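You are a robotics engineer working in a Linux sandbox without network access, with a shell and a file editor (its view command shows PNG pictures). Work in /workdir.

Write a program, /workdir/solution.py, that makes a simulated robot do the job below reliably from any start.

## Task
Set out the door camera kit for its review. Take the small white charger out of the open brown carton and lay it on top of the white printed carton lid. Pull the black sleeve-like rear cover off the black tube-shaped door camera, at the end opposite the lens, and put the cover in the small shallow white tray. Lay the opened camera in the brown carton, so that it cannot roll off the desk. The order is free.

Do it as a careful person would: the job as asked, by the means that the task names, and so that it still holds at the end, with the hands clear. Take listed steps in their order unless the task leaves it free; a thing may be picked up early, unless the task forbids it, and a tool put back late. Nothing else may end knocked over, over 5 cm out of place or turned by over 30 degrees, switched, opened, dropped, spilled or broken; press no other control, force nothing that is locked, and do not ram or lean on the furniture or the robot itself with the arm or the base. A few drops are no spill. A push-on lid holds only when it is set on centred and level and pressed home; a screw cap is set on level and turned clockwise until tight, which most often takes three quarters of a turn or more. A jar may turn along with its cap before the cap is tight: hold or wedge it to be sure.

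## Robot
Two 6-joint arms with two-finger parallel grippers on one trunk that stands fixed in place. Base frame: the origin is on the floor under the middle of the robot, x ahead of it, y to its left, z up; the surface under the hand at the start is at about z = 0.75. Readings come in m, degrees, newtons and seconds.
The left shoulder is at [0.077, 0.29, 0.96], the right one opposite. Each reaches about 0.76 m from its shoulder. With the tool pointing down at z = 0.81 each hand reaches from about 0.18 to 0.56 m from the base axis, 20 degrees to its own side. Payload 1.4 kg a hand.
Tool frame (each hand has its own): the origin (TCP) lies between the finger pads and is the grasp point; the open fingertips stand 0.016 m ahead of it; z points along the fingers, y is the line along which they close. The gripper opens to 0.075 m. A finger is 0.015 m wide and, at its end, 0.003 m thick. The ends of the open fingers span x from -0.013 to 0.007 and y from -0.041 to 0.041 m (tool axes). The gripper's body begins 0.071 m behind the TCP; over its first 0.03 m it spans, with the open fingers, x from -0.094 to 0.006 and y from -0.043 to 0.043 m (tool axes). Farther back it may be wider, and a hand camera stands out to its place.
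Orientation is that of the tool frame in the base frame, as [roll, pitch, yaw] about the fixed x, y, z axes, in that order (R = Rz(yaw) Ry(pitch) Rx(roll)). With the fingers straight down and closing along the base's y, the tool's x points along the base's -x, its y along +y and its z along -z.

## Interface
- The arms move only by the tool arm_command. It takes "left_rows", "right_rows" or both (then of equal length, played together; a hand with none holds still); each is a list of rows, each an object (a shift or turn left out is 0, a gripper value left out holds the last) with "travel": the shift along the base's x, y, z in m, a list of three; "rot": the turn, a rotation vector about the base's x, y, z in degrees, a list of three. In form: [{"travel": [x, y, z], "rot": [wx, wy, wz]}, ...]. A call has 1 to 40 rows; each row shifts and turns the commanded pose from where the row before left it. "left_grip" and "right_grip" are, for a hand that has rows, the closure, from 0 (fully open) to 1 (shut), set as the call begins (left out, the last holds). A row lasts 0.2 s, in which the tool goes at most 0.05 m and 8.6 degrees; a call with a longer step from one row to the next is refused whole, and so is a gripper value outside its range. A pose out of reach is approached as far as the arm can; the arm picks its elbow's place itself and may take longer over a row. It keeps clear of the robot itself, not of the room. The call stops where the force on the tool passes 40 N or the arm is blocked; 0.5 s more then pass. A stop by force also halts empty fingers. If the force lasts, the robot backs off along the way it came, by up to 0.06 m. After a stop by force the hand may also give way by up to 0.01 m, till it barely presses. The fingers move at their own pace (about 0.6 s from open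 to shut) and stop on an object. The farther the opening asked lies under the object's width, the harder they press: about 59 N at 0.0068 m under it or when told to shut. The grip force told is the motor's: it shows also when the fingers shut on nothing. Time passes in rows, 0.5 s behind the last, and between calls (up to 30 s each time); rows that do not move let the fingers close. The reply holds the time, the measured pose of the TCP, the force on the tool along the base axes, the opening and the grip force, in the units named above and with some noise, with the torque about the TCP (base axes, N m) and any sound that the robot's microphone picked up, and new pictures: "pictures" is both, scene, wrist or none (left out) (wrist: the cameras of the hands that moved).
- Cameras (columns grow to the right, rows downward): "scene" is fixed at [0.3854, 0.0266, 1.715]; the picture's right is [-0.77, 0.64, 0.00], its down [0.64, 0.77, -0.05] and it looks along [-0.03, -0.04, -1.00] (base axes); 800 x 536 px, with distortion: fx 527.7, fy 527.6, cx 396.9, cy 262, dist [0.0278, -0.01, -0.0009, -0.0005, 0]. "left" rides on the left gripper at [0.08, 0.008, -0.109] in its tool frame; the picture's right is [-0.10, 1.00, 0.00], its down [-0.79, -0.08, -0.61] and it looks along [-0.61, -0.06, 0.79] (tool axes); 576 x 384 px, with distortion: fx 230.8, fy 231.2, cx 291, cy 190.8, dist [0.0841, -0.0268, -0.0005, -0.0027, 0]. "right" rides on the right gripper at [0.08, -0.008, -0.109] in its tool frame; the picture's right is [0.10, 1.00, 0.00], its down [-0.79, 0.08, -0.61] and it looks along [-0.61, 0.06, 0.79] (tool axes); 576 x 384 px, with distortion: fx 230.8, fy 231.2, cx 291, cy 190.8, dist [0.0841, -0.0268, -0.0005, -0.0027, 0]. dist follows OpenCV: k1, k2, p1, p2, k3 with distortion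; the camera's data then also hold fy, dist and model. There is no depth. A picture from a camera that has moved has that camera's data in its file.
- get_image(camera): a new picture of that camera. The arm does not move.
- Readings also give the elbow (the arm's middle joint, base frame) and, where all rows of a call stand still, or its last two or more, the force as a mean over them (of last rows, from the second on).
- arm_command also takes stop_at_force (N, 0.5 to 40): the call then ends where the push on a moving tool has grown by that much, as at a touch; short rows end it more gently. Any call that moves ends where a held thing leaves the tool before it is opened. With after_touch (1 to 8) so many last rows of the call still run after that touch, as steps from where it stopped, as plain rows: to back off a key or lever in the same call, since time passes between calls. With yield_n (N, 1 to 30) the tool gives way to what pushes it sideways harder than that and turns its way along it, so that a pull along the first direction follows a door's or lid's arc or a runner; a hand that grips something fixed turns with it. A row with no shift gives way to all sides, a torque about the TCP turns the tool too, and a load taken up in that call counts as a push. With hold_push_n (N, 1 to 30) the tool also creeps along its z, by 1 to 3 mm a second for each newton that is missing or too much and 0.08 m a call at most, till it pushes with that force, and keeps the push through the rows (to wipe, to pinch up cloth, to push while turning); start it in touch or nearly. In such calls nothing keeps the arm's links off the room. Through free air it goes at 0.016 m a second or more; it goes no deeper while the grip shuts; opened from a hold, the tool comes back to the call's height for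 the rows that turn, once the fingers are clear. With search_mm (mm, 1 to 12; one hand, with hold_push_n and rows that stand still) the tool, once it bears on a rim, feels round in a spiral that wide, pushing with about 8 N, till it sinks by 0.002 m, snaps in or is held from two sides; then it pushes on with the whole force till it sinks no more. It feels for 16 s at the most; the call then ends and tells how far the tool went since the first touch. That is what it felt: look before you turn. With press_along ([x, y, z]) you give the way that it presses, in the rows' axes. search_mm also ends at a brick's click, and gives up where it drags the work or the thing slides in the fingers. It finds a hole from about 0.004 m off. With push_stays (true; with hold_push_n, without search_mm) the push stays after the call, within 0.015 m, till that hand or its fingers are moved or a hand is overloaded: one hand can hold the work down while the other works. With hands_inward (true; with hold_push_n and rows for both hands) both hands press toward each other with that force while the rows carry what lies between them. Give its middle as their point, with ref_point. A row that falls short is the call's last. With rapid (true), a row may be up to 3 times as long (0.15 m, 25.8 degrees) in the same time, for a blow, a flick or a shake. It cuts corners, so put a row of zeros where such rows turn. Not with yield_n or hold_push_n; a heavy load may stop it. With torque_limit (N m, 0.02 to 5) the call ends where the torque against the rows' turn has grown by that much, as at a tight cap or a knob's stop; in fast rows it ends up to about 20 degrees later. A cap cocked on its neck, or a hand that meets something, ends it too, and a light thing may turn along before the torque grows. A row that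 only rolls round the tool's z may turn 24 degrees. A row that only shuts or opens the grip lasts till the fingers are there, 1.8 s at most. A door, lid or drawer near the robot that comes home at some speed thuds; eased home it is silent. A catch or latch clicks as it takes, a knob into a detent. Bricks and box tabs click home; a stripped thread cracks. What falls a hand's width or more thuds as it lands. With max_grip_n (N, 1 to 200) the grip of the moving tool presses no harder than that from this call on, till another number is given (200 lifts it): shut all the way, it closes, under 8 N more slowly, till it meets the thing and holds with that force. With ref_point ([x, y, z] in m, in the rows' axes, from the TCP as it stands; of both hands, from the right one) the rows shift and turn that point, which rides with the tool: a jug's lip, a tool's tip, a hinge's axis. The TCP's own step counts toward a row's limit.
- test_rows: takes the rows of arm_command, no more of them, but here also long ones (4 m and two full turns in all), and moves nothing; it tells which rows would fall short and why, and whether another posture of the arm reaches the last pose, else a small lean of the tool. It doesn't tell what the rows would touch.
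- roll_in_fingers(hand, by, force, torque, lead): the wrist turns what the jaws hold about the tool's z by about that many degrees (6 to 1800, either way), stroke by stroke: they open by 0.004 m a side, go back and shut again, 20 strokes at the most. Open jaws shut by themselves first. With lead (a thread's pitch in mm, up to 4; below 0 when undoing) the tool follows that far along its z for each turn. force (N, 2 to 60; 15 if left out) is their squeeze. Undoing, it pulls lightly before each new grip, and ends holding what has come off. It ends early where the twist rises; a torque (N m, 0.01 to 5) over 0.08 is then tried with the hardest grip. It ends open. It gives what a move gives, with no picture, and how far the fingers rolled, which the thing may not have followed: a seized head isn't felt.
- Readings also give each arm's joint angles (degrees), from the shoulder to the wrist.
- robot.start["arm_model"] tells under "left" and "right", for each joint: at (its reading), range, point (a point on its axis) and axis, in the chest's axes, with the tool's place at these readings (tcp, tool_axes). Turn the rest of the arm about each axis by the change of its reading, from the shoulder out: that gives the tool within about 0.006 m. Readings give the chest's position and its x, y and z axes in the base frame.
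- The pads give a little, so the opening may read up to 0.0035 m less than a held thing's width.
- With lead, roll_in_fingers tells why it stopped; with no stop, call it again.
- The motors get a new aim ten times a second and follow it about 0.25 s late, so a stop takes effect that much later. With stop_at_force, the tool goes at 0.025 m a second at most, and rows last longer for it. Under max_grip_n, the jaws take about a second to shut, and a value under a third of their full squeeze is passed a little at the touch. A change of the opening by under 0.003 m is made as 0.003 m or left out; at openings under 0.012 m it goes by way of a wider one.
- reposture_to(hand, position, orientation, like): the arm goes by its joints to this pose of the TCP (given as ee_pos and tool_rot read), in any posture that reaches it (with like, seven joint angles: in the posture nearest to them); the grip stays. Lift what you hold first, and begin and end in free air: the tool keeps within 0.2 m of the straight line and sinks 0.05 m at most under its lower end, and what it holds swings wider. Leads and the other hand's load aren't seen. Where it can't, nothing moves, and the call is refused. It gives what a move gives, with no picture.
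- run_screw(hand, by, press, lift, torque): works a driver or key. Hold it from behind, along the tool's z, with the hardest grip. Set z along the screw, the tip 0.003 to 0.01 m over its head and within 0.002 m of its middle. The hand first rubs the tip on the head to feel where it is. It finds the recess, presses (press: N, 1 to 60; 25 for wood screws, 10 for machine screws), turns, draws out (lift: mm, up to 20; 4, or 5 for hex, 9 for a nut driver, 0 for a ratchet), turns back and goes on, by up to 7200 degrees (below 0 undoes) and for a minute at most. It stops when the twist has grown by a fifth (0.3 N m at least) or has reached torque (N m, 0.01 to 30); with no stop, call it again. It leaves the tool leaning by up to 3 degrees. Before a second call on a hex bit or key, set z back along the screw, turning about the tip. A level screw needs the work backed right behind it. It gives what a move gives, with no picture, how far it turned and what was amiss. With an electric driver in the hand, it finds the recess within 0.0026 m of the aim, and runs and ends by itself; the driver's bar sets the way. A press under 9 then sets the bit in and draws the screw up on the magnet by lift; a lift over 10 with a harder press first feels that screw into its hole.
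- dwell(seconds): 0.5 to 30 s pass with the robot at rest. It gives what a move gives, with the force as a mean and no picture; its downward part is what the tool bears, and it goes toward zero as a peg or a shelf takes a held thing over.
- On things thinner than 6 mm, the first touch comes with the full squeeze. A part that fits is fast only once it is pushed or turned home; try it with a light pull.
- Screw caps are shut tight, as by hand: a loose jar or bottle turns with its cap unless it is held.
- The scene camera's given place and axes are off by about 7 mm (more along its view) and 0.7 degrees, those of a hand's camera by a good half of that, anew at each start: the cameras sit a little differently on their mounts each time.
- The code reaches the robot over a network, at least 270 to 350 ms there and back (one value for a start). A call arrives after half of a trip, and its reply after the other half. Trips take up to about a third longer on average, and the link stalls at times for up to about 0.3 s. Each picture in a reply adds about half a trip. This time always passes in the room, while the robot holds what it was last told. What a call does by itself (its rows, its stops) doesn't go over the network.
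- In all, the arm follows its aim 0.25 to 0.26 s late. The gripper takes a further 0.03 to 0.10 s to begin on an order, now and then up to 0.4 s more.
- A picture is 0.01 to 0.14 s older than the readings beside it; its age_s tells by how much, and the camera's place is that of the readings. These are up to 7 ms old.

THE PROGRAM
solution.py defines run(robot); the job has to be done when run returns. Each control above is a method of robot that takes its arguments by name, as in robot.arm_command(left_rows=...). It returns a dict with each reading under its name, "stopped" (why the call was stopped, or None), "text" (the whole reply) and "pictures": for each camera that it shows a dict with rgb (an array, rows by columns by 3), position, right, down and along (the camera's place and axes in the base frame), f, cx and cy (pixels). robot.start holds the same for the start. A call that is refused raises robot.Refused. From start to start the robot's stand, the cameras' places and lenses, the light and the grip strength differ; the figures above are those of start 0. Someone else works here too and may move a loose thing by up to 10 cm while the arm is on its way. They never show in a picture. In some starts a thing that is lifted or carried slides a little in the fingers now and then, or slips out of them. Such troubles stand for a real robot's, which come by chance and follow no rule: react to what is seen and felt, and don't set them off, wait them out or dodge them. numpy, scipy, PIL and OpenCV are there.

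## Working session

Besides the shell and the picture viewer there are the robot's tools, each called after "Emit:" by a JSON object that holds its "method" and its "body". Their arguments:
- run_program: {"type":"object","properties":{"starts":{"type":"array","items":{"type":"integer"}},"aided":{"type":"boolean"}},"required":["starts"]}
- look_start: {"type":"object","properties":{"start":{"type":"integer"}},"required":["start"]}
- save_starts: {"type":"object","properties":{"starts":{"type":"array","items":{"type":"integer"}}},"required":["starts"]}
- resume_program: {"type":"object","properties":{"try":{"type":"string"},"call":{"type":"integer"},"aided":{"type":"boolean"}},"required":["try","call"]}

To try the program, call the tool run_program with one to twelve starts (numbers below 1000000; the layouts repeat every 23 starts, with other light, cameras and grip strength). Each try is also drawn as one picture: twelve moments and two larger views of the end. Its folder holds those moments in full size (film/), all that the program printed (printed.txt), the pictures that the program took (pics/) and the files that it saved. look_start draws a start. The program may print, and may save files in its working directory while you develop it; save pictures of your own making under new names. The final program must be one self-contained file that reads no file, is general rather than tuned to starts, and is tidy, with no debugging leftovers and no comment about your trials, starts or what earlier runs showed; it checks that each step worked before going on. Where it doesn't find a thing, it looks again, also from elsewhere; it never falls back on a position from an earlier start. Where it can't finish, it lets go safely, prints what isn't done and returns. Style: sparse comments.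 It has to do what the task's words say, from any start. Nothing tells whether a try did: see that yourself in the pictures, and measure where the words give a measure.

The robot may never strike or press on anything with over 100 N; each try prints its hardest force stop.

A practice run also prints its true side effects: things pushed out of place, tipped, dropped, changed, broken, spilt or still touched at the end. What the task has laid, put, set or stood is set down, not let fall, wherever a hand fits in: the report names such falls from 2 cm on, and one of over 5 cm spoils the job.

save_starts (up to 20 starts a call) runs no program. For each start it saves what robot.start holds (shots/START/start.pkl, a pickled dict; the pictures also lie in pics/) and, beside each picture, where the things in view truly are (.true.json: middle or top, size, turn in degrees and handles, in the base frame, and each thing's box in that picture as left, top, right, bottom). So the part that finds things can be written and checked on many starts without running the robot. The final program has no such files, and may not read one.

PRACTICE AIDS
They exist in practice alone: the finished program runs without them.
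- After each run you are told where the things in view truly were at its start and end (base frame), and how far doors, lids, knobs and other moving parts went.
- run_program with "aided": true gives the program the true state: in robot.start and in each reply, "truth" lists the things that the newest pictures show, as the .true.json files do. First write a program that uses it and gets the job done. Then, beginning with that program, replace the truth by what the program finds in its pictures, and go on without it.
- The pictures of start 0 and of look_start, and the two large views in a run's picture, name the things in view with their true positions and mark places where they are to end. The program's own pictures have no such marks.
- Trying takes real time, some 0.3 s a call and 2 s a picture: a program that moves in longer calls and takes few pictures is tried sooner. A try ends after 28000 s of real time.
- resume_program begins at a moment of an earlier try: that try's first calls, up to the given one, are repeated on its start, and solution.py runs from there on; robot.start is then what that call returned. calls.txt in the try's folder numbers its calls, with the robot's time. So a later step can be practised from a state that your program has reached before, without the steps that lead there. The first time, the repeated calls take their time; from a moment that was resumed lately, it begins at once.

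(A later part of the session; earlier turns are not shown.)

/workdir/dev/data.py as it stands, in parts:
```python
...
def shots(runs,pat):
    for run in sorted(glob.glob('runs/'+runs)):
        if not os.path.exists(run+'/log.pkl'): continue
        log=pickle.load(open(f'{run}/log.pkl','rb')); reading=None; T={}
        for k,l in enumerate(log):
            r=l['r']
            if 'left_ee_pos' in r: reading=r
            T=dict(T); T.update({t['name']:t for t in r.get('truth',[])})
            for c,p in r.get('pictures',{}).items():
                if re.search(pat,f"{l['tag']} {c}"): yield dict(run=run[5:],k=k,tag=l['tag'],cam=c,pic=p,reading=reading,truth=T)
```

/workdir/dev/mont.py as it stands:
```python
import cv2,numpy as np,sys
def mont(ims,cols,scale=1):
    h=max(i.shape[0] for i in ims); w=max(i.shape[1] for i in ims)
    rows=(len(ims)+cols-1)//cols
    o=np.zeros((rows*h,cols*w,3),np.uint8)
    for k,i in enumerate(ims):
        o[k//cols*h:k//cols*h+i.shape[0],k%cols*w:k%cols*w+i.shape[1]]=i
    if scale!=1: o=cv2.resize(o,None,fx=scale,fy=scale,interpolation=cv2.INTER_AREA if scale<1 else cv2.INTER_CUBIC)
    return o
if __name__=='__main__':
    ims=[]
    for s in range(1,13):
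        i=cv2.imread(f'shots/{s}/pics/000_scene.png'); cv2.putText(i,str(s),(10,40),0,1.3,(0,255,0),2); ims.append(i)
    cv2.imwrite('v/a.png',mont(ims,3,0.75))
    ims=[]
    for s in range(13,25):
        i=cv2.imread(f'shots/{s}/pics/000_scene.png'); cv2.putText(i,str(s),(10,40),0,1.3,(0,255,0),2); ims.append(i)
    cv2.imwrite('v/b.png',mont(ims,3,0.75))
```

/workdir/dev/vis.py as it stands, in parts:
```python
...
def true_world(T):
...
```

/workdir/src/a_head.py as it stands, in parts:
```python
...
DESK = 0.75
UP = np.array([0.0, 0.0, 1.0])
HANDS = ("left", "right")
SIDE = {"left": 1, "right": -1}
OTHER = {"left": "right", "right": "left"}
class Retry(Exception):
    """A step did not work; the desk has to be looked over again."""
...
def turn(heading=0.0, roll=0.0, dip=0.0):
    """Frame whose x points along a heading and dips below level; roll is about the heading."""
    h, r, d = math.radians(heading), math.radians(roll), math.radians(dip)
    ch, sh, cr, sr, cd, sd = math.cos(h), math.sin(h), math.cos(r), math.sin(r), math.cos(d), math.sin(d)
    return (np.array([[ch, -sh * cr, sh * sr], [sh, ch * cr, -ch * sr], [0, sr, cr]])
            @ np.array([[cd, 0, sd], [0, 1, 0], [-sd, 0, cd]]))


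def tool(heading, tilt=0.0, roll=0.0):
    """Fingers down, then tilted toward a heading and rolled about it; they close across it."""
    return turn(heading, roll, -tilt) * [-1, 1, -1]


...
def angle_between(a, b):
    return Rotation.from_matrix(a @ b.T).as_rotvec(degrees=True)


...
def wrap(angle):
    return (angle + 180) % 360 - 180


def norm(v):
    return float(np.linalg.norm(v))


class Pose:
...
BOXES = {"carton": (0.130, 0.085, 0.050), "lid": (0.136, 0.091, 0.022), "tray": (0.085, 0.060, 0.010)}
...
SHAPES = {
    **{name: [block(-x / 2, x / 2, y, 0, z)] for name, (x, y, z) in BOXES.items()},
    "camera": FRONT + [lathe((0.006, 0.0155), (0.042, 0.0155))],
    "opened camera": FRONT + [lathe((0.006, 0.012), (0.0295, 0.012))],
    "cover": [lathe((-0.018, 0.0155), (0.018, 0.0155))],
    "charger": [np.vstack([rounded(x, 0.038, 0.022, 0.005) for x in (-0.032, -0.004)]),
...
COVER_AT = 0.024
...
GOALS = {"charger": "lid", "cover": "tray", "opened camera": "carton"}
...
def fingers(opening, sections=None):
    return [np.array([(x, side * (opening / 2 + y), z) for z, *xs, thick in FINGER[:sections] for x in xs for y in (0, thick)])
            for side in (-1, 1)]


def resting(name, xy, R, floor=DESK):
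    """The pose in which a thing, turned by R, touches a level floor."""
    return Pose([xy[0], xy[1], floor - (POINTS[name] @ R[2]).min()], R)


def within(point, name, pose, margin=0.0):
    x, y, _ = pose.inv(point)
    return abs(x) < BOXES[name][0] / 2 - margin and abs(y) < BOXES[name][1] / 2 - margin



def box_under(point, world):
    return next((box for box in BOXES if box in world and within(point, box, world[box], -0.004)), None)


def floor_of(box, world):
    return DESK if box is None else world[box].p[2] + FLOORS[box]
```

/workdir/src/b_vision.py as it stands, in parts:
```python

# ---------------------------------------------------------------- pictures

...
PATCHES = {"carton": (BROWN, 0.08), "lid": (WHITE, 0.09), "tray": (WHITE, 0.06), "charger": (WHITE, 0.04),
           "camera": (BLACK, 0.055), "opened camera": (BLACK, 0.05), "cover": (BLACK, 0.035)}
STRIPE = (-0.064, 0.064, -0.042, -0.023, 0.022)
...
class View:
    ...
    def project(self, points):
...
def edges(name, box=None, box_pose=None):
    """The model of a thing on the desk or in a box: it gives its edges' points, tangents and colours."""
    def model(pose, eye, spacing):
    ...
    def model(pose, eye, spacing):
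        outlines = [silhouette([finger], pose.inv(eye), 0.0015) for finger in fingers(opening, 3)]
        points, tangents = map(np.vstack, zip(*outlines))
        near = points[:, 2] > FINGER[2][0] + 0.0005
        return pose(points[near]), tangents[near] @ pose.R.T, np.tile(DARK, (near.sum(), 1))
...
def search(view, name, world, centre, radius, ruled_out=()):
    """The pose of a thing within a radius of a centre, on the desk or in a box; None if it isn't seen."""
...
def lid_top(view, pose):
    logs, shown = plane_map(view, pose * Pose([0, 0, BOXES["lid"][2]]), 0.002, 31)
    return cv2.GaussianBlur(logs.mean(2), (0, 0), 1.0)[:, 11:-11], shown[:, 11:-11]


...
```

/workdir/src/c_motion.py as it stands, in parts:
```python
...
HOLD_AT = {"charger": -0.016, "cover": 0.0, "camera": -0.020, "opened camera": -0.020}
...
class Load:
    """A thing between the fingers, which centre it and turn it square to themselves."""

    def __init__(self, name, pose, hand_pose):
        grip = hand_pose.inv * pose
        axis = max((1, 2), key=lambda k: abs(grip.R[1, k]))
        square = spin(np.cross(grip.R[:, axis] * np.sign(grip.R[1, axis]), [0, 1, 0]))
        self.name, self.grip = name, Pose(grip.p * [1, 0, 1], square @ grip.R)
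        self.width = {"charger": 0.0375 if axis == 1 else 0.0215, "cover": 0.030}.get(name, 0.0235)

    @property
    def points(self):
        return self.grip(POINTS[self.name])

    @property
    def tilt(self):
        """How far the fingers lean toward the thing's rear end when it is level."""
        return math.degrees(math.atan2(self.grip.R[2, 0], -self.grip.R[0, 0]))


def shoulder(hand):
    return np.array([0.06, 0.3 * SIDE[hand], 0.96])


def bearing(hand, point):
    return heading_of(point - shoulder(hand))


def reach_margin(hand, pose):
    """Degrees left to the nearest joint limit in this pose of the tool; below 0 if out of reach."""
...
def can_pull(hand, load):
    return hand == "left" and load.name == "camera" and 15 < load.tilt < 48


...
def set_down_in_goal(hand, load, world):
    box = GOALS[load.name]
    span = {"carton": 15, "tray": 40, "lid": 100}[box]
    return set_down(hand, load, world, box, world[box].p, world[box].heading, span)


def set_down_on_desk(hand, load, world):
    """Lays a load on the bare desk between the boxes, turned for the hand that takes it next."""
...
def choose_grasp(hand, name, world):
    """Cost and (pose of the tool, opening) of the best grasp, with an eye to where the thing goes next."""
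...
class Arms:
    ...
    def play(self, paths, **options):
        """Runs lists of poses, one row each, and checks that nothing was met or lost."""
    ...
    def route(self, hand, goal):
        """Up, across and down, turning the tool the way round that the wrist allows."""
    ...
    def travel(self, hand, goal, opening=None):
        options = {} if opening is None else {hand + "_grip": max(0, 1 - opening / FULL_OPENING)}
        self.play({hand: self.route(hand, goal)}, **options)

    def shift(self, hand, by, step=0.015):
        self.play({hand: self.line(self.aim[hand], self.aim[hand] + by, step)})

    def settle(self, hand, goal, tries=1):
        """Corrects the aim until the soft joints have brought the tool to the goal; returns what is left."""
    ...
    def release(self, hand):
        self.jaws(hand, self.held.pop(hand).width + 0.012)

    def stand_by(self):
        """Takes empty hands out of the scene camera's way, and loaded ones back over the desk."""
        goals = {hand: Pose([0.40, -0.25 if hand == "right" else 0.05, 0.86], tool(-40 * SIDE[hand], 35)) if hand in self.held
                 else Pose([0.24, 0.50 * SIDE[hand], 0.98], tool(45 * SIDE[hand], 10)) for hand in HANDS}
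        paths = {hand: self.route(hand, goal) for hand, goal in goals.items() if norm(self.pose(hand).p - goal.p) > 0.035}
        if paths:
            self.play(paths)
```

View /workdir/v/a.png

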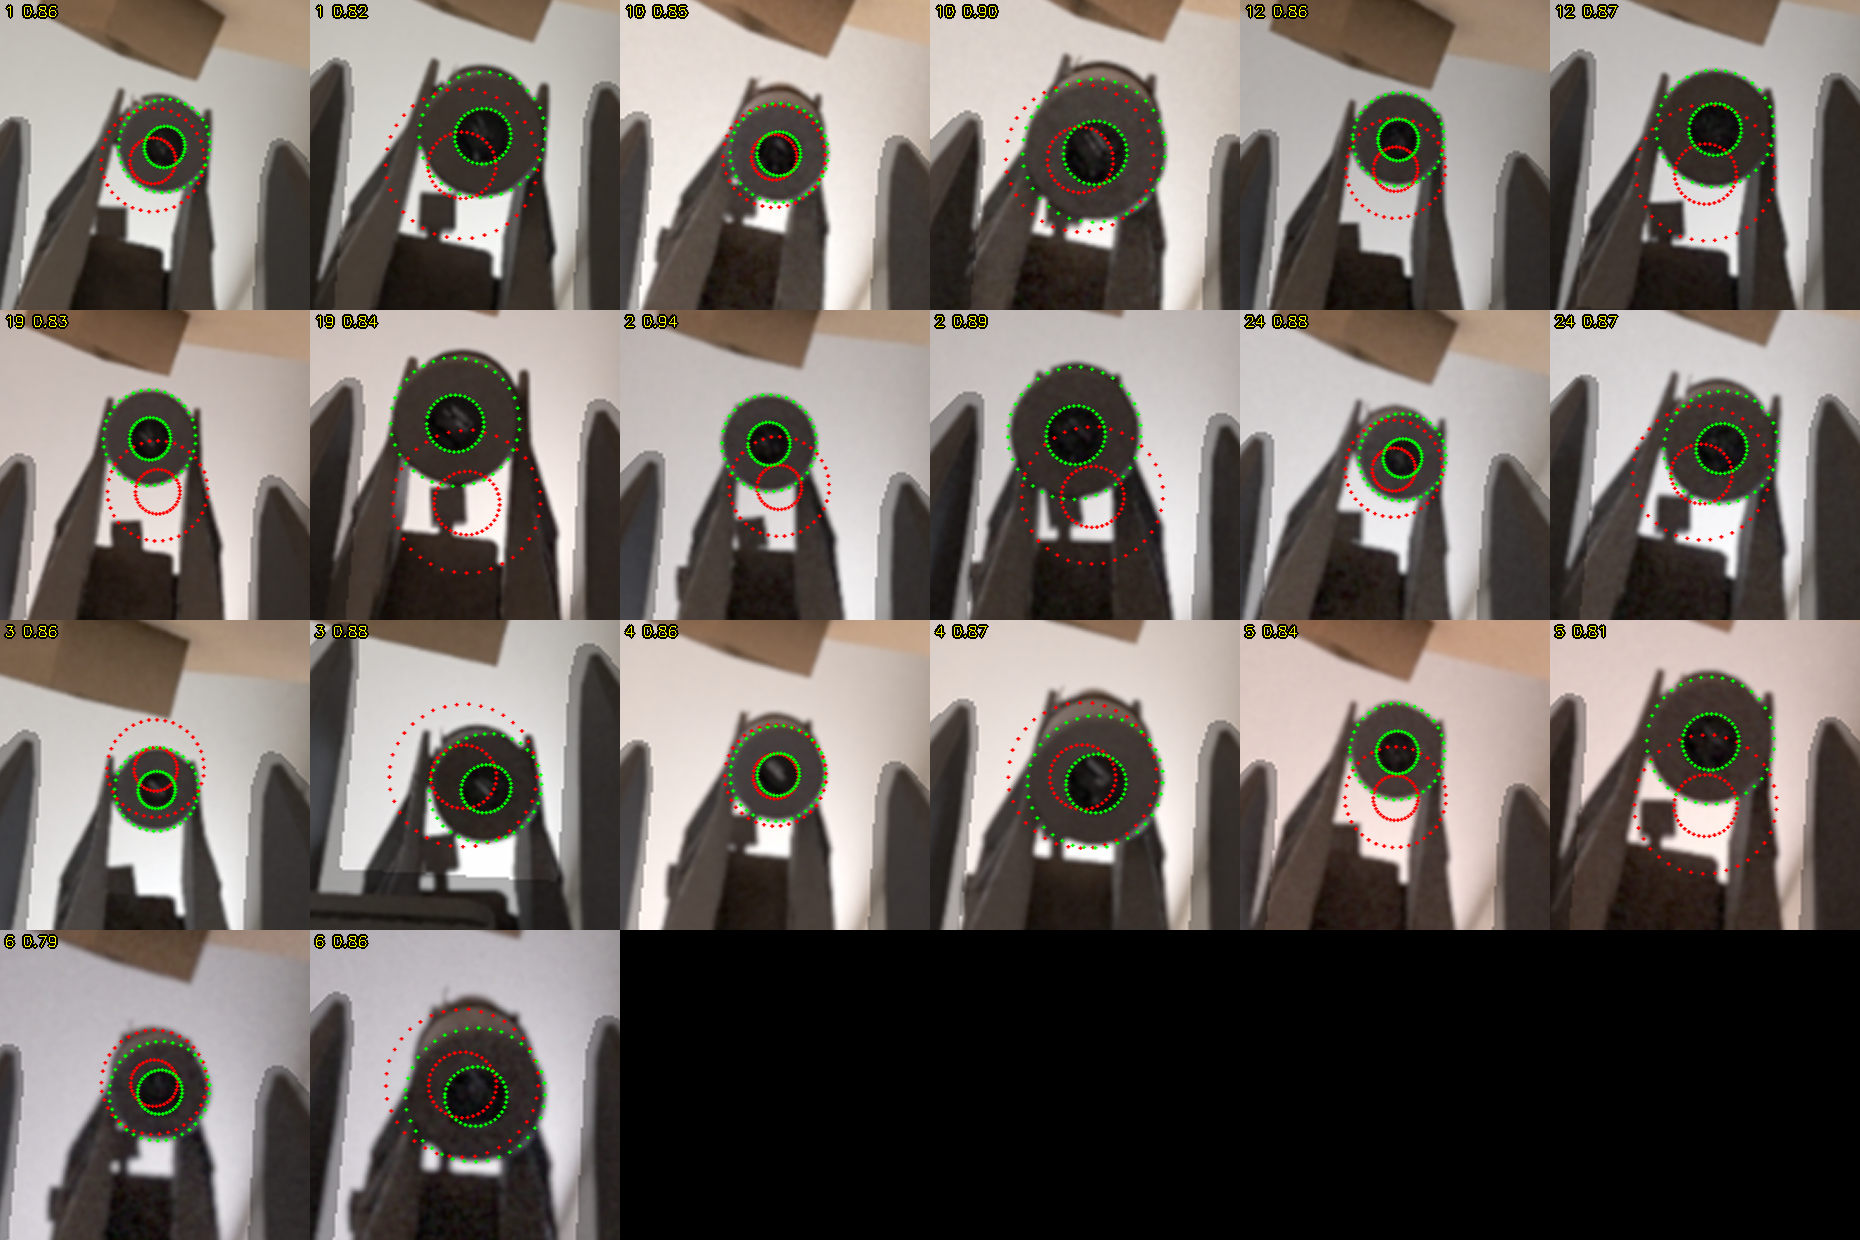

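```bash
cd /workdir && cat > src/d_job.py <<'EOF'


# ---------------------------------------------------------------- the job

MIDDLE = np.array([0.5, 0.0, DESK])
SHOWN = Pose([0.46, -0.06, 0.85], turn(-100, 18, -14))
LOOKOUTS = [(0.45, 0.0), (0.55, 0.18), (0.58, -0.15), (0.33, -0.18), (0.38, 0.16), (0.45, -0.34)]


def viewpoint(hand, point):
    """A pose from which the hand's camera sees a point well clear of the fingers."""
    poses = [Pose(point - R @ [0.015, 0, 0.135], R) for R in (tool(bearing(hand, point), tilt) for tilt in range(5, 50, 5))]
    return max(poses, key=lambda pose: min(reach_margin(hand, pose), 15))


def nearer_hand(point):
    return min(HANDS, key=lambda hand: norm(point - shoulder(hand)))


class Job:
    def __init__(self, robot):
        self.arms = Arms(robot)
        self.world = {}
        self.things = ["charger", "camera"]
        self.done = set()
        self.ruled_out = {name: [] for name in SHAPES}
        self.bare_lid = None

    # ---- looking

    def note(self, name, pose):
        """Takes down a new place; what lies in a box has gone along with it."""
        old = self.world.get(name)
        if name in BOXES and old:
            if name != "lid" and abs(wrap(pose.heading - old.heading)) > 90:
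                pose = pose * Pose([0, 0, 0], turn(180))
            for thing in self.things:
                if thing in self.world and within(self.world[thing].p, name, old):
                    self.world[thing] = pose * old.inv * self.world[thing]
        self.world[name] = pose

    def find(self, view, name, centre, radius):
        """Looks where a thing was last, then farther round a centre."""
        known = self.world.get(name)
        if name == "charger" and self.bare_lid and "lid" in self.world:
            on_lid = lying_on_lid(view, self.world["lid"], self.bare_lid)
            if on_lid and known and box_under(known.p, self.world) == "lid":
                return on_lid
        else:
            on_lid = None
        taken = [pose.p for other, pose in self.world.items() if other != name and name not in BOXES and other not in BOXES]
        wrong = self.ruled_out[name] + taken
        return (known and search(view, name, self.world, known.p, 0.04, wrong)
                or search(view, name, self.world, centre, radius, wrong) or on_lid)

    def inspect(self, hand, name, centre=None):
        """Looks at a thing from above with a hand's camera; returns the view if it shows the thing."""
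        for _ in range(3):
            centre = self.world[name].p if centre is None else centre
            target = np.r_[centre[:2], DESK + 0.02]
            self.arms.travel(hand, viewpoint(hand, target))
            view = self.arms.view(hand)
            pose = self.find(view, name, centre, 0.15)
            if not pose:
                return None
            if name in BOXES:
                # Boxes stand level, so their seeming lean is the soft wrist's.
                wrist = Pose(self.arms.pose(hand).p)
                level = wrist * Pose([0, 0, 0], turn(pose.heading) @ pose.R.T) * wrist.inv
                view.camera, pose = level * view.camera, level * pose
            self.note(name, pose)
            if norm((pose.p - centre)[:2]) < 0.04:
                return view
            centre = None
        return None

    def look_closely(self, hand, name):
        """Brings the place of a thing, and of the box that it is in, up to date."""
        box = None if name in BOXES else box_under(self.world[name].p, self.world)
        view = self.inspect(hand, box or name)
        if view and box:
            pose = self.find(view, name, self.world[box].p, 0.12)
            view = pose and view
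            if pose:
                self.note(name, pose)
        if not view:
            self.ruled_out[name].append(self.world.pop(name).p) if name not in BOXES and not box else None
            raise Retry(f"the {name} is not where it was seen")

    def survey(self, names):
        """Finds things with the scene camera, and those that it misses with the hands' cameras."""
        self.arms.stand_by()
        view, missed = self.arms.view("scene"), []
        for name in names:
            pose = self.find(view, name, MIDDLE, 0.45)
            if pose:
                self.note(name, pose)
            else:
                missed.append(name)
        if "charger" in names and "charger" not in missed and "lid" not in missed and not self.in_place("charger"):
            self.bare_lid = lid_top(view, self.world["lid"])
        for name in missed:
            self.hunt(name)

    def hunt(self, name):
        hands = [hand for hand in HANDS if hand not in self.arms.held] or HANDS
        if name in self.world:
            self.arms.stand_by()
            hand = min(hands, key=lambda h: norm(self.world[name].p - shoulder(h)))
            try:
                return self.look_closely(hand, name)
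            except Retry:
                self.world.pop(name, None)
        for spot in LOOKOUTS:
            spot = np.r_[spot, DESK]
            hand = min(hands, key=lambda h: norm(spot - shoulder(h)))
            self.arms.stand_by(OTHER[hand])
            if self.inspect(hand, name, spot):
                return
        print(f"The {name} is nowhere to be seen.")

    def in_place(self, name):
        return name in self.world and name in GOALS and box_under(self.world[name].p, self.world) == GOALS[name]

    # ---- handling

    def follow(self, hand, name, grasp, radius):
        """Looks at the thing about to be taken, and moves the grasp along with it."""
        old, box = self.world[name], box_under(self.world[name].p, self.world)
        new = track(self.arms.view(hand), edges(name, box, self.world.get(box)), old, radius)
        if not new:
            raise Retry(f"the {name} has gone from under the hand")
        self.world[name] = new
        hold, swing = [HOLD_AT[name], 0, 0], turn(angle_between(new.R, old.R)[2])
        return Pose(new(hold), swing) * Pose(-old(hold)) * grasp

    def pick(self, name):
        arms = self.arms
        hand = min(HANDS, key=lambda h: choose_grasp(h, name, self.world)[0])
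        arms.stand_by(OTHER[hand])
        self.look_closely(hand, name)
        _, choice = choose_grasp(hand, name, self.world)
        if not choice:
            raise Retry(f"the {hand} hand cannot get at the {name}")
        grasp, opening = choice
        arms.travel(hand, grasp + 0.055 * UP, opening)
        arms.settle(hand, grasp + 0.055 * UP)
        grasp = self.follow(hand, name, grasp, 0.035)
        arms.settle(hand, grasp + 0.022 * UP)
        grasp = self.follow(hand, name, grasp, 0.012)
        arms.settle(hand, grasp + 0.01 * UP)
        if arms.settle(hand, grasp, tries=3) > 0.008:
            raise Retry(f"the fingers did not get round the {name}")
        arms.grip(hand, Load(name, self.world[name], Pose(arms.pose(hand).p, grasp.R)))
        del self.world[name]

    def pull_cover(self):
        arms, camera = self.arms, self.arms.held["left"]
        holder = SHOWN * camera.grip.inv
        arms.travel("left", holder)
        arms.settle("left", holder)
        cover = arms.pose("left") * camera.grip * Pose([COVER_AT, 0, 0])
        grip, back = Pose([0.009, 0, -0.002], tool(180, 98 - camera.tilt)), cover.R[:, 0]
        arms.travel("right", cover * grip + 0.055 * back, 0.064)
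        try:
            for gap, radius in ((0.055, 0.04), (0.025, 0.015)):
                arms.settle("right", cover * grip + gap * back)
                seen = track(arms.view("right"), rear_end, cover, radius)
                if not seen:
                    raise Retry("the cover is not in sight")
                cover = cover + seen([0.018, 0, 0]) - cover([0.018, 0, 0])
            arms.settle("right", cover * grip + 0.01 * back)
            arms.settle("right", cover * grip, tries=2)
            arms.grip("right", Load("cover", cover, arms.pose("right")))
        except Retry:
            arms.shift("right", 0.06 * back)
            raise
        start = arms.pose("right").p - arms.pose("left").p
        try:
            arms.shift("right", 0.085 * back, 0.005)
        finally:
            apart = (arms.pose("right").p - arms.pose("left").p - start) @ back
            if "pop" in arms.reading.get("heard", "") or len(arms.held) == 2 and apart > 0.03:
                camera.name = "opened camera"
                self.things = [name for name in self.things if name != "camera"] + ["opened camera", "cover"]
            elif "left" not in arms.held and "right" in arms.held:
                arms.held["right"] = Load("camera", cover * Pose([-COVER_AT, 0, 0]), cover * grip)
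                arms.held["right"].width = arms.opening("right")
            elif "right" in arms.held:
                arms.release("right")
                arms.shift("right", 0.06 * back)
        if camera.name == "camera":
            raise Retry("the cover did not come off")
        arms.stand_by("right")

    def lay(self, hand, pose):
        arms, load = self.arms, self.arms.held[hand]
        arms.travel(hand, pose + 0.055 * UP)
        for height in (0.055, 0.025, 0.01):
            arms.settle(hand, pose + height * UP)
        if arms.settle(hand, pose + -0.003 * UP, tries=2) > 0.02:
            raise Retry(f"the {load.name} did not come down")
        arms.release(hand)
        thing = pose * load.grip
        self.world[load.name] = resting(load.name, thing.p, turn(thing.heading), pose(load.points)[:, 2].min())
        arms.travel(hand, pose + 0.06 * UP)

    def put_down(self, hand):
        """Lays a load in its goal, or on the desk where this hand cannot."""
        load, pose = self.arms.held[hand], None
        box = GOALS.get(load.name)
        self.arms.stand_by(OTHER[hand])
        if box and box not in self.world:
            self.survey([box])
        if box in self.world and set_down_in_goal(hand, load, self.world)[1]:
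            if not self.inspect(hand, box):
                self.survey([box])
                raise Retry(f"the {box} is not where it was seen")
            pose = set_down_in_goal(hand, load, self.world)[1]
        pose = pose or set_down_on_desk(hand, load, self.world)
        if not pose:
            raise Retry(f"there is no room for the {load.name}")
        self.lay(hand, pose)
        self.look_closely(hand, load.name)

    def step(self):
        """Does the next thing that the desk calls for; tells whether all is done."""
        for hand, load in sorted(self.arms.held.items()):
            self.pull_cover() if can_pull(hand, load) else self.put_down(hand)
            return False
        self.survey([*BOXES, *self.things])
        undone = [name for name in self.things if not self.in_place(name)]
        if undone:
            name = undone[0]
            self.things.append(self.things.pop(self.things.index(name))) if name not in self.world else None
            if name not in self.world:
                raise Retry(f"the {name} was not found")
            self.pick(name)
        return not undone


def run(robot):
    job = Job(robot)
    for _ in range(24):
        try:
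            if job.step():
                break
        except Retry as trouble:
            print(f"Trying again: {trouble}.")
    job.arms.stand_by()
EOF
python3 - <<'EOF'
p='/workdir/src/c_motion.py'; s=open(p).read()
a=s.index('    def stand_by(self):')
s=s[:a]+'''    def stand_by(self, *hands):
        """Takes empty hands out of the scene camera's way, and loaded ones back over the desk."""
        paths = {}
        for hand in hands or HANDS:
            if hand in self.held:
                goal = Pose([0.40, -0.25 if hand == "right" else 0.06, 0.86], tool(-40 * SIDE[hand], 35))
            else:
                goal = Pose([0.24, 0.50 * SIDE[hand], 0.98], tool(45 * SIDE[hand], 10))
            if norm(self.pose(hand).p - goal.p) > 0.035:
                paths[hand] = self.route(hand, goal)
        if paths:
            self.play(paths)
'''
open(p,'w').write(s)
p='/workdir/src/a_head.py'; s=open(p).read()
s=s.replace('''    @property
    def inv(self):''','''    def __sub__(self, shift):
        return Pose(self.p - shift, self.R)

    @property
    def inv(self):''').replace("\n\n\n\ndef box_under","\n\n\ndef box_under")
open(p,'w').write(s)
EOF
cat > dev/spy.py <<'EOF'


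# ======== dev logging
import pickle, inspect as _inspect, time as _time, traceback as _tb
LOG = []
def _tag():
    out = []
    for f in _inspect.stack(0)[2:]:
        if f.function in ('pick','put_down','pull_cover','lay','survey','hunt','inspect','follow','look_closely','stand_by','grip','release','settle','travel','shift','view','finish'):
            L = f.frame.f_locals
            out.append(f.function + (':' + L['name'] if f.function in ('pick','inspect','hunt') else ':' + L['load'].name if f.function=='put_down' and 'load' in L else ''))
    return '/'.join(out[::-1])
class Spy:
    def __init__(s, robot):
        s.r = robot; s.start = robot.start; s.Refused = robot.Refused
        LOG.append(dict(tag='start', call='start', kw={}, r=dict(robot.start), notes=[]))
    def __getattr__(s, k):
        def f(**kw):
            r = getattr(s.r, k)(**kw)
            r2 = {a: b for a, b in r.items() if a != 'text'}
            LOG.append(dict(tag=_tag(), call=k, kw={a: b for a, b in kw.items() if 'rows' not in a}, r=r2, notes=[], aim={h: (JOB[0].arms.aim[h].p, JOB[0].arms.aim[h].R) for h in HANDS}))
            return {a: b for a, b in r.items() if a != 'truth'}
        return f
JOB = []
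_ji = Job.__init__
def _init(self, robot): JOB.append(self); _ji(self, robot)
Job.__init__ = _init
def _p(p): return None if p is None else (p.p, p.R)
_bf = best_fit
def best_fit(view, name, world, rough, spread):
    q, p = _bf(view, name, world, rough, spread)
    LOG[-1]['notes'].append(dict(kind='fit', name=name, score=q, pose=_p(p), cam=_p(view.camera), world={k: _p(v) for k, v in world.items()})); return q, p
_tr = track
def track(view, model, pose, radius):
    global fit
    f0 = fit; rec = []
    def f(*a): r = f0(*a); rec.append(r); return r
    fit = f
    try: p = _tr(view, model, pose, radius)
    finally: fit = f0
    q, b = max(rec, key=lambda r: r[0])
    pts = model(b, view.camera.p, 0.003)[0]
    LOG[-1]['notes'].append(dict(kind='track', score=q, pose=_p(b), prior=_p(pose), cam=_p(view.camera), pts=pts)); return p
_ll = lying_on_lid
def lying_on_lid(view, pose, bare):
    p = _ll(view, pose, bare); LOG[-1]['notes'].append(dict(kind='onlid', score=float(p is not None), pose=_p(p), lid=_p(pose), cam=_p(view.camera))); return p
_run = run
_print = print
def print(*a):
    _print(f'[{len(LOG)-1}]', *a); LOG[-1]['notes'].append(dict(kind='print', text=' '.join(map(str, a))))
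def run(robot):
    t = _time.process_time()
    try: _run(Spy(robot))
    except Exception: _print(_tb.format_exc()[-900:])
    _print(f'calls {len(LOG)} cpu {_time.process_time()-t:.0f}')
    pickle.dump(LOG, open('log.pkl', 'wb'))
EOF
cat > build.sh <<'EOF'
#!/bin/bash
cd /workdir
cat src/a_head.py src/b_vision.py src/c_motion.py src/d_job.py > dev/clean.py
if [ "$1" = final ]; then cp dev/clean.py solution.py; else cat dev/clean.py dev/spy.py > solution.py; fi
python3 -m py_compile solution.py && wc -l solution.py; rm -rf __pycache__
EOF
chmod +x build.sh; ./build.sh
```

```text
1181 solution.py
```

Emit:
{"method": "run_program", "body": {"starts": [0,1], "aided": true}}

```text
start 0: the program ran to its end; ended at 185 s after 73 calls; force stops 0; side effects: none; picture: runs/007_start0/film.png
truly, at the start (base frame, m): usb charger middle [0.539, 0.111, 0.779], turned -135.0 degrees; carton lid middle [0.29, -0.106, 0.761], turned -135.0 degrees; door camera middle [0.467, -0.018, 0.767], turned 131.0 degrees; camera carton middle [0.551, 0.1, 0.775], turned -135.0 degrees; fisheye lens middle [0.437, -0.047, 0.765], turned -19.0 degrees; focus ring middle [0.444, -0.04, 0.765], turned to 60.0 degrees (shut 0.0, open 120.0); camera antenna middle [0.441, -0.026, 0.757], turned to 0.9 degrees (shut 0.0, open 90.0); rear cover middle [0.485, -0.002, 0.769], turned 131.0 degrees; parts tray middle [0.587, -0.134, 0.755], turned -135.0 degrees; power bank middle [0.294, -0.514, 0.761], turned -65.0 degrees; usb cable middle [0.651, -0.251, 0.755]
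truly, at the end (base frame, m): usb charger middle [0.285, -0.1, 0.783], turned 149.0 degrees; carton lid middle [0.29, -0.106, 0.761], turned -135.0 degrees; door camera middle [0.57, 0.111, 0.769], turned 132.0 degrees; camera carton middle [0.549, 0.101, 0.775], turned -135.0 degrees; power bank button middle [0.277, -0.537, 0.773], slid to -0.0 (shut 0.0, open 0.002); power bank middle [0.294, -0.514, 0.761], turned -65.0 degrees; mains switch middle [0.301, -0.731, 0.795], turned to -11.0 degrees (shut -11.0, open 11.0); pen middle [0.141, -0.764, 0.755], turned -115.0 degrees; caution sign middle [0.569, -0.56, 0.81], turned 179.0 degrees; back leaf middle [0.568, -0.59, 0.81], turned to 28.0 degrees (shut 0.0, open 28.0); stubby screwdriver middle [0.191, -0.856, 0.766], turned -25.0 degrees
truly, parts that move: focus ring turns from 0 (shut) to 120 (open) degrees: 60 at the start, 58.3 to 60 on the way, 58.3 at the end; camera antenna turns from 0 (shut) to 90 (open) degrees: 0.9 at the start, 0.1 to 0.9 on the way, 0.9 at the end; power bank button slides from 0 (shut) to 2 (open) mm: -0 at the start, -0 to -0 on the way, -0 at the end; back leaf turns from 0 (shut) to 28 (open) degrees: 28 at the start, 28 to 28 on the way, 28 at the end; left mouse button turns from 0 (shut) to 2 (open) degrees: -0 at the start, -0 to -0 on the way, -0 at the end; scroll wheel turns from 0 (shut) to 360 (open) degrees: -0 at the start, -0 to -0 on the way, -0 at the end; right mouse button turns from 0 (shut) to 2 (open) degrees: -0 at the start, -0 to -0 on the way, -0 at the end; down arrow key slides from 0 (shut) to 2 (open) mm: -0 at the start, -0 to -0 on the way, -0 at the end
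[71] Trying again: the cover is not where it was seen.
calls 74 cpu 19

start 1: the program ran to its end; ended at 248 s after 100 calls; force stops 0; side effects: none; picture: runs/007_start1/film.png
truly, at the start (base frame, m): usb charger middle [0.539, 0.182, 0.779], turned -135.0 degrees; carton lid middle [0.29, -0.035, 0.761], turned -135.0 degrees; door camera middle [0.467, 0.052, 0.767], turned 131.0 degrees; camera carton middle [0.551, 0.171, 0.775], turned -135.0 degrees; rear cover middle [0.485, 0.069, 0.769], turned 131.0 degrees; camera antenna middle [0.441, 0.045, 0.757], turned to 0.9 degrees (shut 0.0, open 90.0); focus ring middle [0.444, 0.03, 0.765], turned to 60.0 degrees (shut 0.0, open 120.0); fisheye lens middle [0.437, 0.023, 0.765], turned -19.0 degrees; parts tray middle [0.587, -0.064, 0.755], turned -135.0 degrees; power bank middle [0.294, -0.443, 0.761], turned -65.0 degrees
truly, at the end (base frame, m): usb charger middle [0.285, -0.033, 0.783], turned 150.0 degrees; carton lid middle [0.291, -0.037, 0.761], turned -135.0 degrees; door camera middle [0.564, 0.184, 0.769], turned 129.0 degrees; camera carton middle [0.548, 0.172, 0.775], turned -136.0 degrees; power bank button middle [0.277, -0.467, 0.773], slid to -0.0 (shut 0.0, open 0.002); power bank middle [0.294, -0.443, 0.761], turned -65.0 degrees; mains switch middle [0.301, -0.66, 0.795], turned to -11.0 degrees (shut -11.0, open 11.0); pen middle [0.141, -0.693, 0.755], turned -115.0 degrees; stubby screwdriver middle [0.191, -0.785, 0.766], turned -25.0 degrees; back leaf middle [0.568, -0.519, 0.81], turned to 28.0 degrees (shut 0.0, open 28.0); caution sign middle [0.569, -0.489, 0.81], turned 179.0 degrees; usb stick middle [0.283, -0.849, 0.754], turned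 -105.0 degrees
truly, parts that move: camera antenna turns from 0 (shut) to 90 (open) degrees: 0.9 at the start, 0.2 to 0.9 on the way, 0.9 at the end; focus ring turns from 0 (shut) to 120 (open) degrees: 60 at the start, 57.5 to 60 on the way, 57.5 at the end; power bank button slides from 0 (shut) to 2 (open) mm: -0 at the start, -0 to -0 on the way, -0 at the end; mains switch turns from -11 (shut) to 11 (open) degrees: -11 at the start, -11 to -11 on the way, -11 at the end; back leaf turns from 0 (shut) to 28 (open) degrees: 28 at the start, 28 to 28 on the way, 28 at the end; left mouse button turns from 0 (shut) to 2 (open) degrees: -0 at the start, -0 to -0 on the way, -0 at the end; right mouse button turns from 0 (shut) to 2 (open) degrees: -0 at the start, -0 to -0 on the way, -0 at the end; right arrow key slides from 0 (shut) to 2 (open) mm: -0 at the start, -0 to -0 on the way, -0 at the end
[36] Trying again: the fingers shut to 20 mm, which is not the camera.
[50] Trying again: the camera slipped out.
[98] Trying again: the cover is not where it was seen.
calls 101 cpu 25
```

```bash
cd /workdir && cat > dev/lv.py <<'EOF'
"""lv.py RUN [from to] : text trace + montage of pictures with fits"""
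from vis import *
from mont import mont
import sys,pickle
np.set_printoptions(precision=3,suppress=True,linewidth=200)
def P(t): return None if t is None else Pose(*t)
def overlay(l,c,k,scale=1):
    pic=l['r']['pictures'][c]; v=View(pic)
    im=np.ascontiguousarray((255*(pic['rgb'][:,:,::-1]/255.)**.65).astype(np.uint8)); im=cv2.resize(im,None,fx=2,fy=2,interpolation=cv2.INTER_CUBIC)
    for n in l['notes']:
        if n['kind']=='print' or n['pose'] is None: continue
        v.camera=P(n['cam']); p=P(n['pose'])
        if n['kind']=='fit':
            w={a:P(b) for a,b in n['world'].items()}; b=None if n['name'] in BOXES else box_under(p.p,w)
            pts=edges(n['name'],b,w.get(b))(p,v.camera.p,0.004)[0]
        elif n['kind']=='track': pts=n['pts']
        else: pts=p.p[None]
        q=v.project(pts)*2+.5
        for u in q:
            if np.abs(u).max()<5000: cv2.circle(im,(int(u[0]*16),int(u[1]*16)),22,(0,255,0),-1,cv2.LINE_AA,4)
        cv2.putText(im,f"{n['score']:.2f}",(int(q[:,0].max()),int(q[:,1].mean())),0,0.9,(0,0,255),2)
    if c=='scene': im=im[230:1000,0:1152]
    im=cv2.resize(im,(576,384),interpolation=cv2.INTER_AREA)
    cv2.putText(im,f"{k} {l['tag'].replace('look_closely','lc')[:46]}",(5,372),0,0.6,(0,255,255),2)
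    return im
if __name__=='__main__':
    log=pickle.load(open(f'runs/{sys.argv[1]}/log.pkl','rb'))
    a,b=(int(sys.argv[2]),int(sys.argv[3])) if len(sys.argv)>3 else (1,9999)
    verbose='-v' in sys.argv; ims=[]
    for k,l in list(enumerate(log))[a:b]:
        r=l['r']; T={t['name']:t for t in r.get('truth',[])}; w=true_world(T); s=''
        for n in l['notes']:
            if n['kind']=='print': s+=' !!'+n['text']; continue
            s+=f" |{n.get('name',n['kind'])[:6]} {n['score']:.2f}"
            nm=n.get('name') or ('cover' if 'pull' in l['tag'] else 'charger' if n['kind']=='onlid' else l['tag'].split('/')[0].split(':')[-1])
            if n['pose'] is not None and nm in w: s+=' d'+str(np.round((n['pose'][0]-w[nm].p)*1000).astype(int)).replace('  ',' ')+f' h{wrap(P(n["pose"]).heading-w[nm].heading):.0f}'
            elif n['pose'] is not None: s+=' '+str(n['pose'][0])
        if verbose and 'left_ee_pos' in r:
            for h in HANDS:
                if norm(l['aim'][h][0]-log[k-1].get('aim',l['aim'])[h][0])>1e-6 or h+'_grip' in l['kw']: s=f" {h[0]}{np.array(r[h+'_ee_pos'])} lag{np.round((r[h+'_ee_pos']-l['aim'][h][0])*1000).astype(int)} o{r[h+'_opening']*1000:.1f} F{np.round(r[h+'_wrist_force']).astype(int)}"+s
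        s+=' '+(r.get('stopped') or '')+' '+r.get('heard','')
        if s.strip(): print(k,l['tag'].replace('look_closely','lc').replace('put_down','pd'),s)
        for c in r.get('pictures',{}): ims.append(overlay(l,c,k))
    if ims:
        cols=min(len(ims),3 if len(ims)<=9 else 4 if len(ims)<=16 else 5); cv2.imwrite('v/a.png',mont(ims,cols,min(1,1900/576/cols)))
EOF
python3 dev/lv.py 007_start1 1 999 -v
```

```text
2 survey/view  |carton 0.78 d[-9 -5 0] h-0 |lid 0.95 d[-11 -5  0] h-0 |tray 0.93 [ 0.578 -0.069  0.75 ] |charge 0.97 d[-7 -4 1] h-0 |camera 0.83 [0.458 0.048 0.767]  
3 pick:charger/lc/inspect:carton/travel  l[0.523 0.173 0.908] lag[1 1 4] o74.9 F[-6  2 -2]  
4 pick:charger/lc/inspect:carton/view  |carton 0.77 d[ 9 -7 1] h-1 |onlid 0.00 |charge 0.97 d[-1 -4 1] h-3  
5 pick:charger/travel  l[0.531 0.184 0.857] lag[ 1 -3  6] o68.1 F[ 2 -1  2]  
6 pick:charger/settle  l[0.528 0.188 0.852] lag[ 0 -2  6] o68.1 F[-12   1  -1]  
7 pick:charger/follow/view  |track 0.97 d[ 3 -2 0] h-3  
8 pick:charger/settle  l[0.535 0.189 0.82 ] lag[ 2 -2  8] o68.1 F[ 3 -1  2]  
9 pick:charger/follow/view  |track 0.99 d[ 1 -3 0] h-4  
10 pick:charger/settle  l[0.533 0.189 0.805] lag[ 3 -1  8] o68.1 F[0 0 1]  
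11 pick:charger/settle  l[0.533 0.189 0.796] lag[ 3 -1  9] o68.1 F[ 2 -2  2]  
12 pick:charger/grip  l[0.531 0.189 0.793] lag[ 2 -1  6] o37.7 F[-4  0  1]  
13 pd:charger/inspect:lid/travel  l[ 0.281 -0.042  0.91 ] lag[0 0 4] o37.4 F[-3  3  0]  
14 pd:charger/inspect:lid/view  |lid 1.02 d[ -1 -18  5] h-2  
15 pd:charger/lay/travel  l[ 0.294 -0.028  0.855] lag[1 0 3] o37.4 F[-1  1  2]  
16 pd:charger/lay/settle  l[ 0.294 -0.028  0.852] lag[1 0 4] o37.4 F[-1  0  2]  
17 pd:charger/lay/settle  l[ 0.294 -0.027  0.821] lag[1 0 3] o37.4 F[ 0 -1  2]  
18 pd:charger/lay/settle  l[ 0.295 -0.028  0.808] lag[2 0 4] o37.4 F[-1  1  3]  
19 pd:charger/lay/settle  l[ 0.293 -0.028  0.793] lag[ 2 -1  4] o37.4 F[-4  1  2]  
20 pd:charger/lay/release  l[ 0.294 -0.029  0.794] lag[ 2 -2  4] o49.4 F[0 1 1]  
21 pd:charger/lay/travel  l[ 0.292 -0.026  0.851] lag[-2  1 -6] o49.4 F[ 0  0 -2]  
22 pd:charger/lc/inspect:lid/travel  l[ 0.285 -0.046  0.909] lag[1 1 3] o49.4 F[-2  6 -1]  
23 pd:charger/lc/inspect:lid/view  |lid 1.02 d[ 0 -18  5] h-2 |onlid 1.00 d[ 3 -16  4] h163  
24 survey/stand_by  l[0.24  0.499 0.981] lag[ 0 -1  1] o49.4 F[-1 -2 -1]  
25 survey/view  |carton 0.93 d[-9 -4 0] h0 |lid 1.02 d[-10 -5  0] h-0 |tray 0.99 [ 0.578 -0.069  0.75 ] |onlid 1.00 d[ 7 -2 0] h165 |camera 0.90 [0.458 0.048 0.767]  
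26 pick:camera/lc/inspect:camera/travel  l[0.452 0.054 0.911] lag[0 1 5] o49.4 F[-5  4 -2]  
27 pick:camera/lc/inspect:camera/view  |camera 0.85 d[ 6 -12 -1] h-3  
28 pick:camera/travel  l[0.456 0.023 0.831] lag[ 1 -1  6] o53.3 F[ 4 -3  0]  
29 pick:camera/settle  l[0.454 0.025 0.825] lag[1 0 6] o53.3 F[ 2 -1  1]  
30 pick:camera/follow/view  |track 0.65 d[ -7 -17  9] h-1  
31 pick:camera/settle  l[0.443 0.018 0.803] lag[2 0 6] o53.3 F[-1  2  1]  
32 pick:camera/follow/view  |track 0.68 d[-10 -19  9] h-1  
33 pick:camera/settle  l[0.439 0.016 0.791] lag[2 0 7] o53.3 F[ 2 -2  1]  
34 pick:camera/settle  l[0.44  0.015 0.781] lag[3 0 7] o53.3 F[0 0 2]  
35 pick:camera/grip  l[0.438 0.017 0.78 ] lag[2 1 7] o20.0 F[ 3 -3  3]  
36 pick:camera/grip  l[0.438 0.016 0.78 ] lag[2 1 6] o52.8 F[ 1 -1  2] !!Trying again: the fingers shut to 20 mm, which is not the camera.  
37 survey/stand_by  l[0.241 0.5   0.98 ] lag[1 0 0] o52.8 F[-1 -2 -2]  
38 survey/view  |carton 0.92 d[-9 -4 0] h0 |lid 1.01 d[-10 -5  0] h-0 |tray 0.99 [ 0.578 -0.069  0.75 ] |onlid 1.00 d[7 0 0] h165 |camera 0.89 [0.457 0.049 0.767]  
39 pick:camera/lc/inspect:camera/travel  l[0.452 0.056 0.909] lag[2 2 3] o52.8 F[-4  2 -1]  
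40 pick:camera/lc/inspect:camera/view  |camera 0.86 d[ 6 -11 -1] h-3  
41 pick:camera/travel  l[0.455 0.026 0.833] lag[ 3 -1  7] o52.8 F[1 0 2]  
42 pick:camera/settle  l[0.452 0.028 0.823] lag[2 1 5] o52.8 F[-5  5  0]  
43 pick:camera/follow/view  |track 0.66 d[ 3 -10 -1] h-2  
44 pick:camera/settle  l[0.451 0.026 0.794] lag[4 0 7] o52.8 F[-3  4  1]  
45 pick:camera/follow/view  |track 0.66 d[ -8 -16  7] h-1  
46 pick:camera/settle  l[0.438 0.02  0.786] lag[3 0 5] o52.8 F[2 0 1]  
47 pick:camera/settle  l[0.44  0.02  0.781] lag[ 3 -1  7] o52.8 F[1 0 2]  
48 pick:camera/settle  l[0.439 0.021 0.778] lag[ 3 -1  6] o52.8 F[0 0 1]  
49 pick:camera/grip  l[0.438 0.023 0.777] lag[2 1 6] o21.6 F[-3  3  2]  
50 pull_cover/travel  l[0.435 0.025 0.834] lag[-30  61 -14] o0.0 F[-1  0 -2] !!Trying again: the camera slipped out. stopped in row 6 (left hand): the held thing left the tool; the commanded pose is now the measured one 
51 survey/stand_by  l[0.24  0.499 0.98 ] lag[ 0 -1  0] o0.0 F[-2 -2 -2]  
52 survey/view  |carton 0.92 d[-9 -4 0] h0 |lid 1.02 d[-10 -5  0] h-0 |tray 0.99 [ 0.578 -0.069  0.75 ] |onlid 1.00 d[8 0 0] h165 |camera 0.83 [0.444 0.051 0.767]  
53 pick:camera/lc/inspect:camera/travel  l[0.438 0.059 0.909] lag[1 3 3] o0.0 F[-5  4 -1]  
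54 pick:camera/lc/inspect:camera/view  |camera 0.84 d[ 6 -12 -1] h-3  
55 pick:camera/travel  l[0.443 0.025 0.832] lag[2 0 6] o53.8 F[ 5 -3  1]  
56 pick:camera/settle  l[0.441 0.027 0.824] lag[2 0 5] o53.8 F[-2  2  1]  
57 pick:camera/follow/view  |track 0.62 d[ 2 -9 -1] h-2  
58 pick:camera/settle  l[0.437 0.028 0.793] lag[2 0 7] o53.8 F[-1  3  1]  
59 pick:camera/follow/view  |track 0.64 d[ -4 -15  1] h-3  
60 pick:camera/settle  l[0.431 0.023 0.783] lag[ 3 -1  7] o53.8 F[ 2 -2  2]  
61 pick:camera/settle  l[0.43  0.024 0.773] lag[3 0 7] o53.8 F[-2  4  2]  
62 pick:camera/grip  l[0.431 0.024 0.773] lag[4 0 6] o23.4 F[0 0 2]  
63 pull_cover/travel  l[ 0.464 -0.034  0.851] lag[-1  1  2] o22.9 F[-2  0  0]  
64 pull_cover/settle  l[ 0.465 -0.035  0.848] lag[-1  1  1] o22.9 F[ 4 -3  1]  
65 pull_cover/travel  r[ 0.439 -0.146  0.869] lag[-1 -3  2] o64.0 F[-4 -1  1]  
66 pull_cover/settle  r[ 0.441 -0.144  0.867] lag[ 0 -3  2] o64.0 F[-7  0  1]  
67 pull_cover/view  |track 0.85 d[-1 2 -1] h-174  
68 pull_cover/settle  r[ 0.444 -0.103  0.853] lag[-2 -2  2] o64.0 F[-4 -1  1]  
69 pull_cover/view  |track 0.88 d[ 0 -2 -1] h180  
70 pull_cover/settle  r[ 0.449 -0.093  0.848] lag[-3 -2  2] o64.0 F[-3 -1  1]  
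71 pull_cover/settle  r[ 0.452 -0.083  0.847] lag[-3 -1  3] o64.0 F[-2 -2  1]  
72 pull_cover/grip  r[ 0.453 -0.083  0.847] lag[-3 -1  2] o30.2 F[-4 -1  1]  
73 pull_cover/shift  r[ 0.437 -0.162  0.862] lag[ 2  0 -2] o29.9 F[ 3  1 -2]  pop
74 pull_cover/stand_by  r[ 0.397 -0.248  0.857] lag[-3  2 -3] o29.9 F[ 0  0 -2]  
75 pd:opened camera/inspect:carton/travel  l[0.518 0.172 0.906] lag[-1 -1  2] o21.8 F[-7  2 -2]  
76 pd:opened camera/inspect:carton/view  |carton 0.86 d[10 -4 1] h-1  
77 pd:opened camera/lay/travel  l[0.544 0.163 0.836] lag[0 0 7] o21.8 F[2 0 2]  
78 pd:opened camera/lay/settle  l[0.541 0.164 0.825] lag[-2  1  2] o21.8 F[-5  2  0]  
79 pd:opened camera/lay/settle  l[0.545 0.162 0.802] lag[-1  0  4] o21.8 F[-3  3  1]  
80 pd:opened camera/lay/settle  l[0.544 0.163 0.786] lag[0 0 6] o21.8 F[-7  3  1]  
81 pd:opened camera/lay/settle  l[0.544 0.163 0.775] lag[0 0 9] o21.8 F[-1  2  2]  
82 pd:opened camera/lay/settle  l[0.544 0.163 0.775] lag[ 1  0 12] o21.8 F[0 0 4]  
83 pd:opened camera/lay/release  l[0.544 0.163 0.775] lag[ 1  0 13] o35.9 F[0 0 0]  
84 pd:opened camera/lay/travel  l[0.543 0.164 0.836] lag[0 1 2] o35.9 F[ 3 -2  1]  
85 pd:opened camera/lc/inspect:carton/travel  l[0.53  0.171 0.911] lag[ 1 -3  6] o35.9 F[-4  1  0]  
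86 pd:opened camera/lc/inspect:carton/view  |carton 0.80 d[12 -6 2] h-1 |opened 0.73 d[ 3  4 -12] h1  
87 pd:cover/stand_by  l[0.24  0.498 0.979] lag[ 0 -2 -1] o35.9 F[ 1 -1 -1]  
88 pd:cover/inspect:tray/travel  r[ 0.538 -0.088  0.901] lag[-1 -1  3] o29.6 F[-7 -3 -1]  
89 pd:cover/inspect:tray/view  |tray 0.98 d[-5 4 2] h-3  
90 pd:cover/lay/travel  r[ 0.579 -0.07   0.841] lag[1 2 8] o29.6 F[1 1 2]  
91 pd:cover/lay/settle  r[ 0.577 -0.072  0.83 ] lag[0 2 6] o29.6 F[-1  0  2]  
92 pd:cover/lay/settle  r[ 0.579 -0.071  0.803] lag[0 2 6] o29.6 F[0 0 3]  
93 pd:cover/lay/settle  r[ 0.579 -0.073  0.788] lag[0 1 7] o29.6 F[-2 -1  2]  
94 pd:cover/lay/settle  r[ 0.579 -0.072  0.775] lag[0 1 8] o29.6 F[-2  0  3]  
95 pd:cover/lay/release  r[ 0.58  -0.071  0.776] lag[2 2 9] o41.6 F[1 0 1]  
96 pd:cover/lay/travel  r[ 0.581 -0.071  0.845] lag[2 1 7] o41.6 F[3 0 2]  
97 pd:cover/lc/inspect:tray/travel  r[ 0.546 -0.085  0.905] lag[ 0 -1  6] o41.6 F[-4 -3  0]  
98 pd:cover/lc/inspect:tray/view  |tray 0.52 d[-5 5 2] h-2 |tray 0.51 d[-6 5 2] h-2 !!Trying again: the cover is not where it was seen.  
99 survey/stand_by  r[ 0.238 -0.499  0.98 ] lag[-2  1  0] o41.6 F[-2  3 -2]  
100 survey/view  |carton 0.93 d[-9 -4 0] h0 |lid 1.01 d[-10 -5  0] h-0 |tray 0.90 [ 0.577 -0.071  0.75 ] |onlid 1.00 d[ 7 -1 0] h165 |opened 0.85 [0.556 0.179 0.769] |cover 0.82 [ 0.572 -0.075  0.767]  
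```

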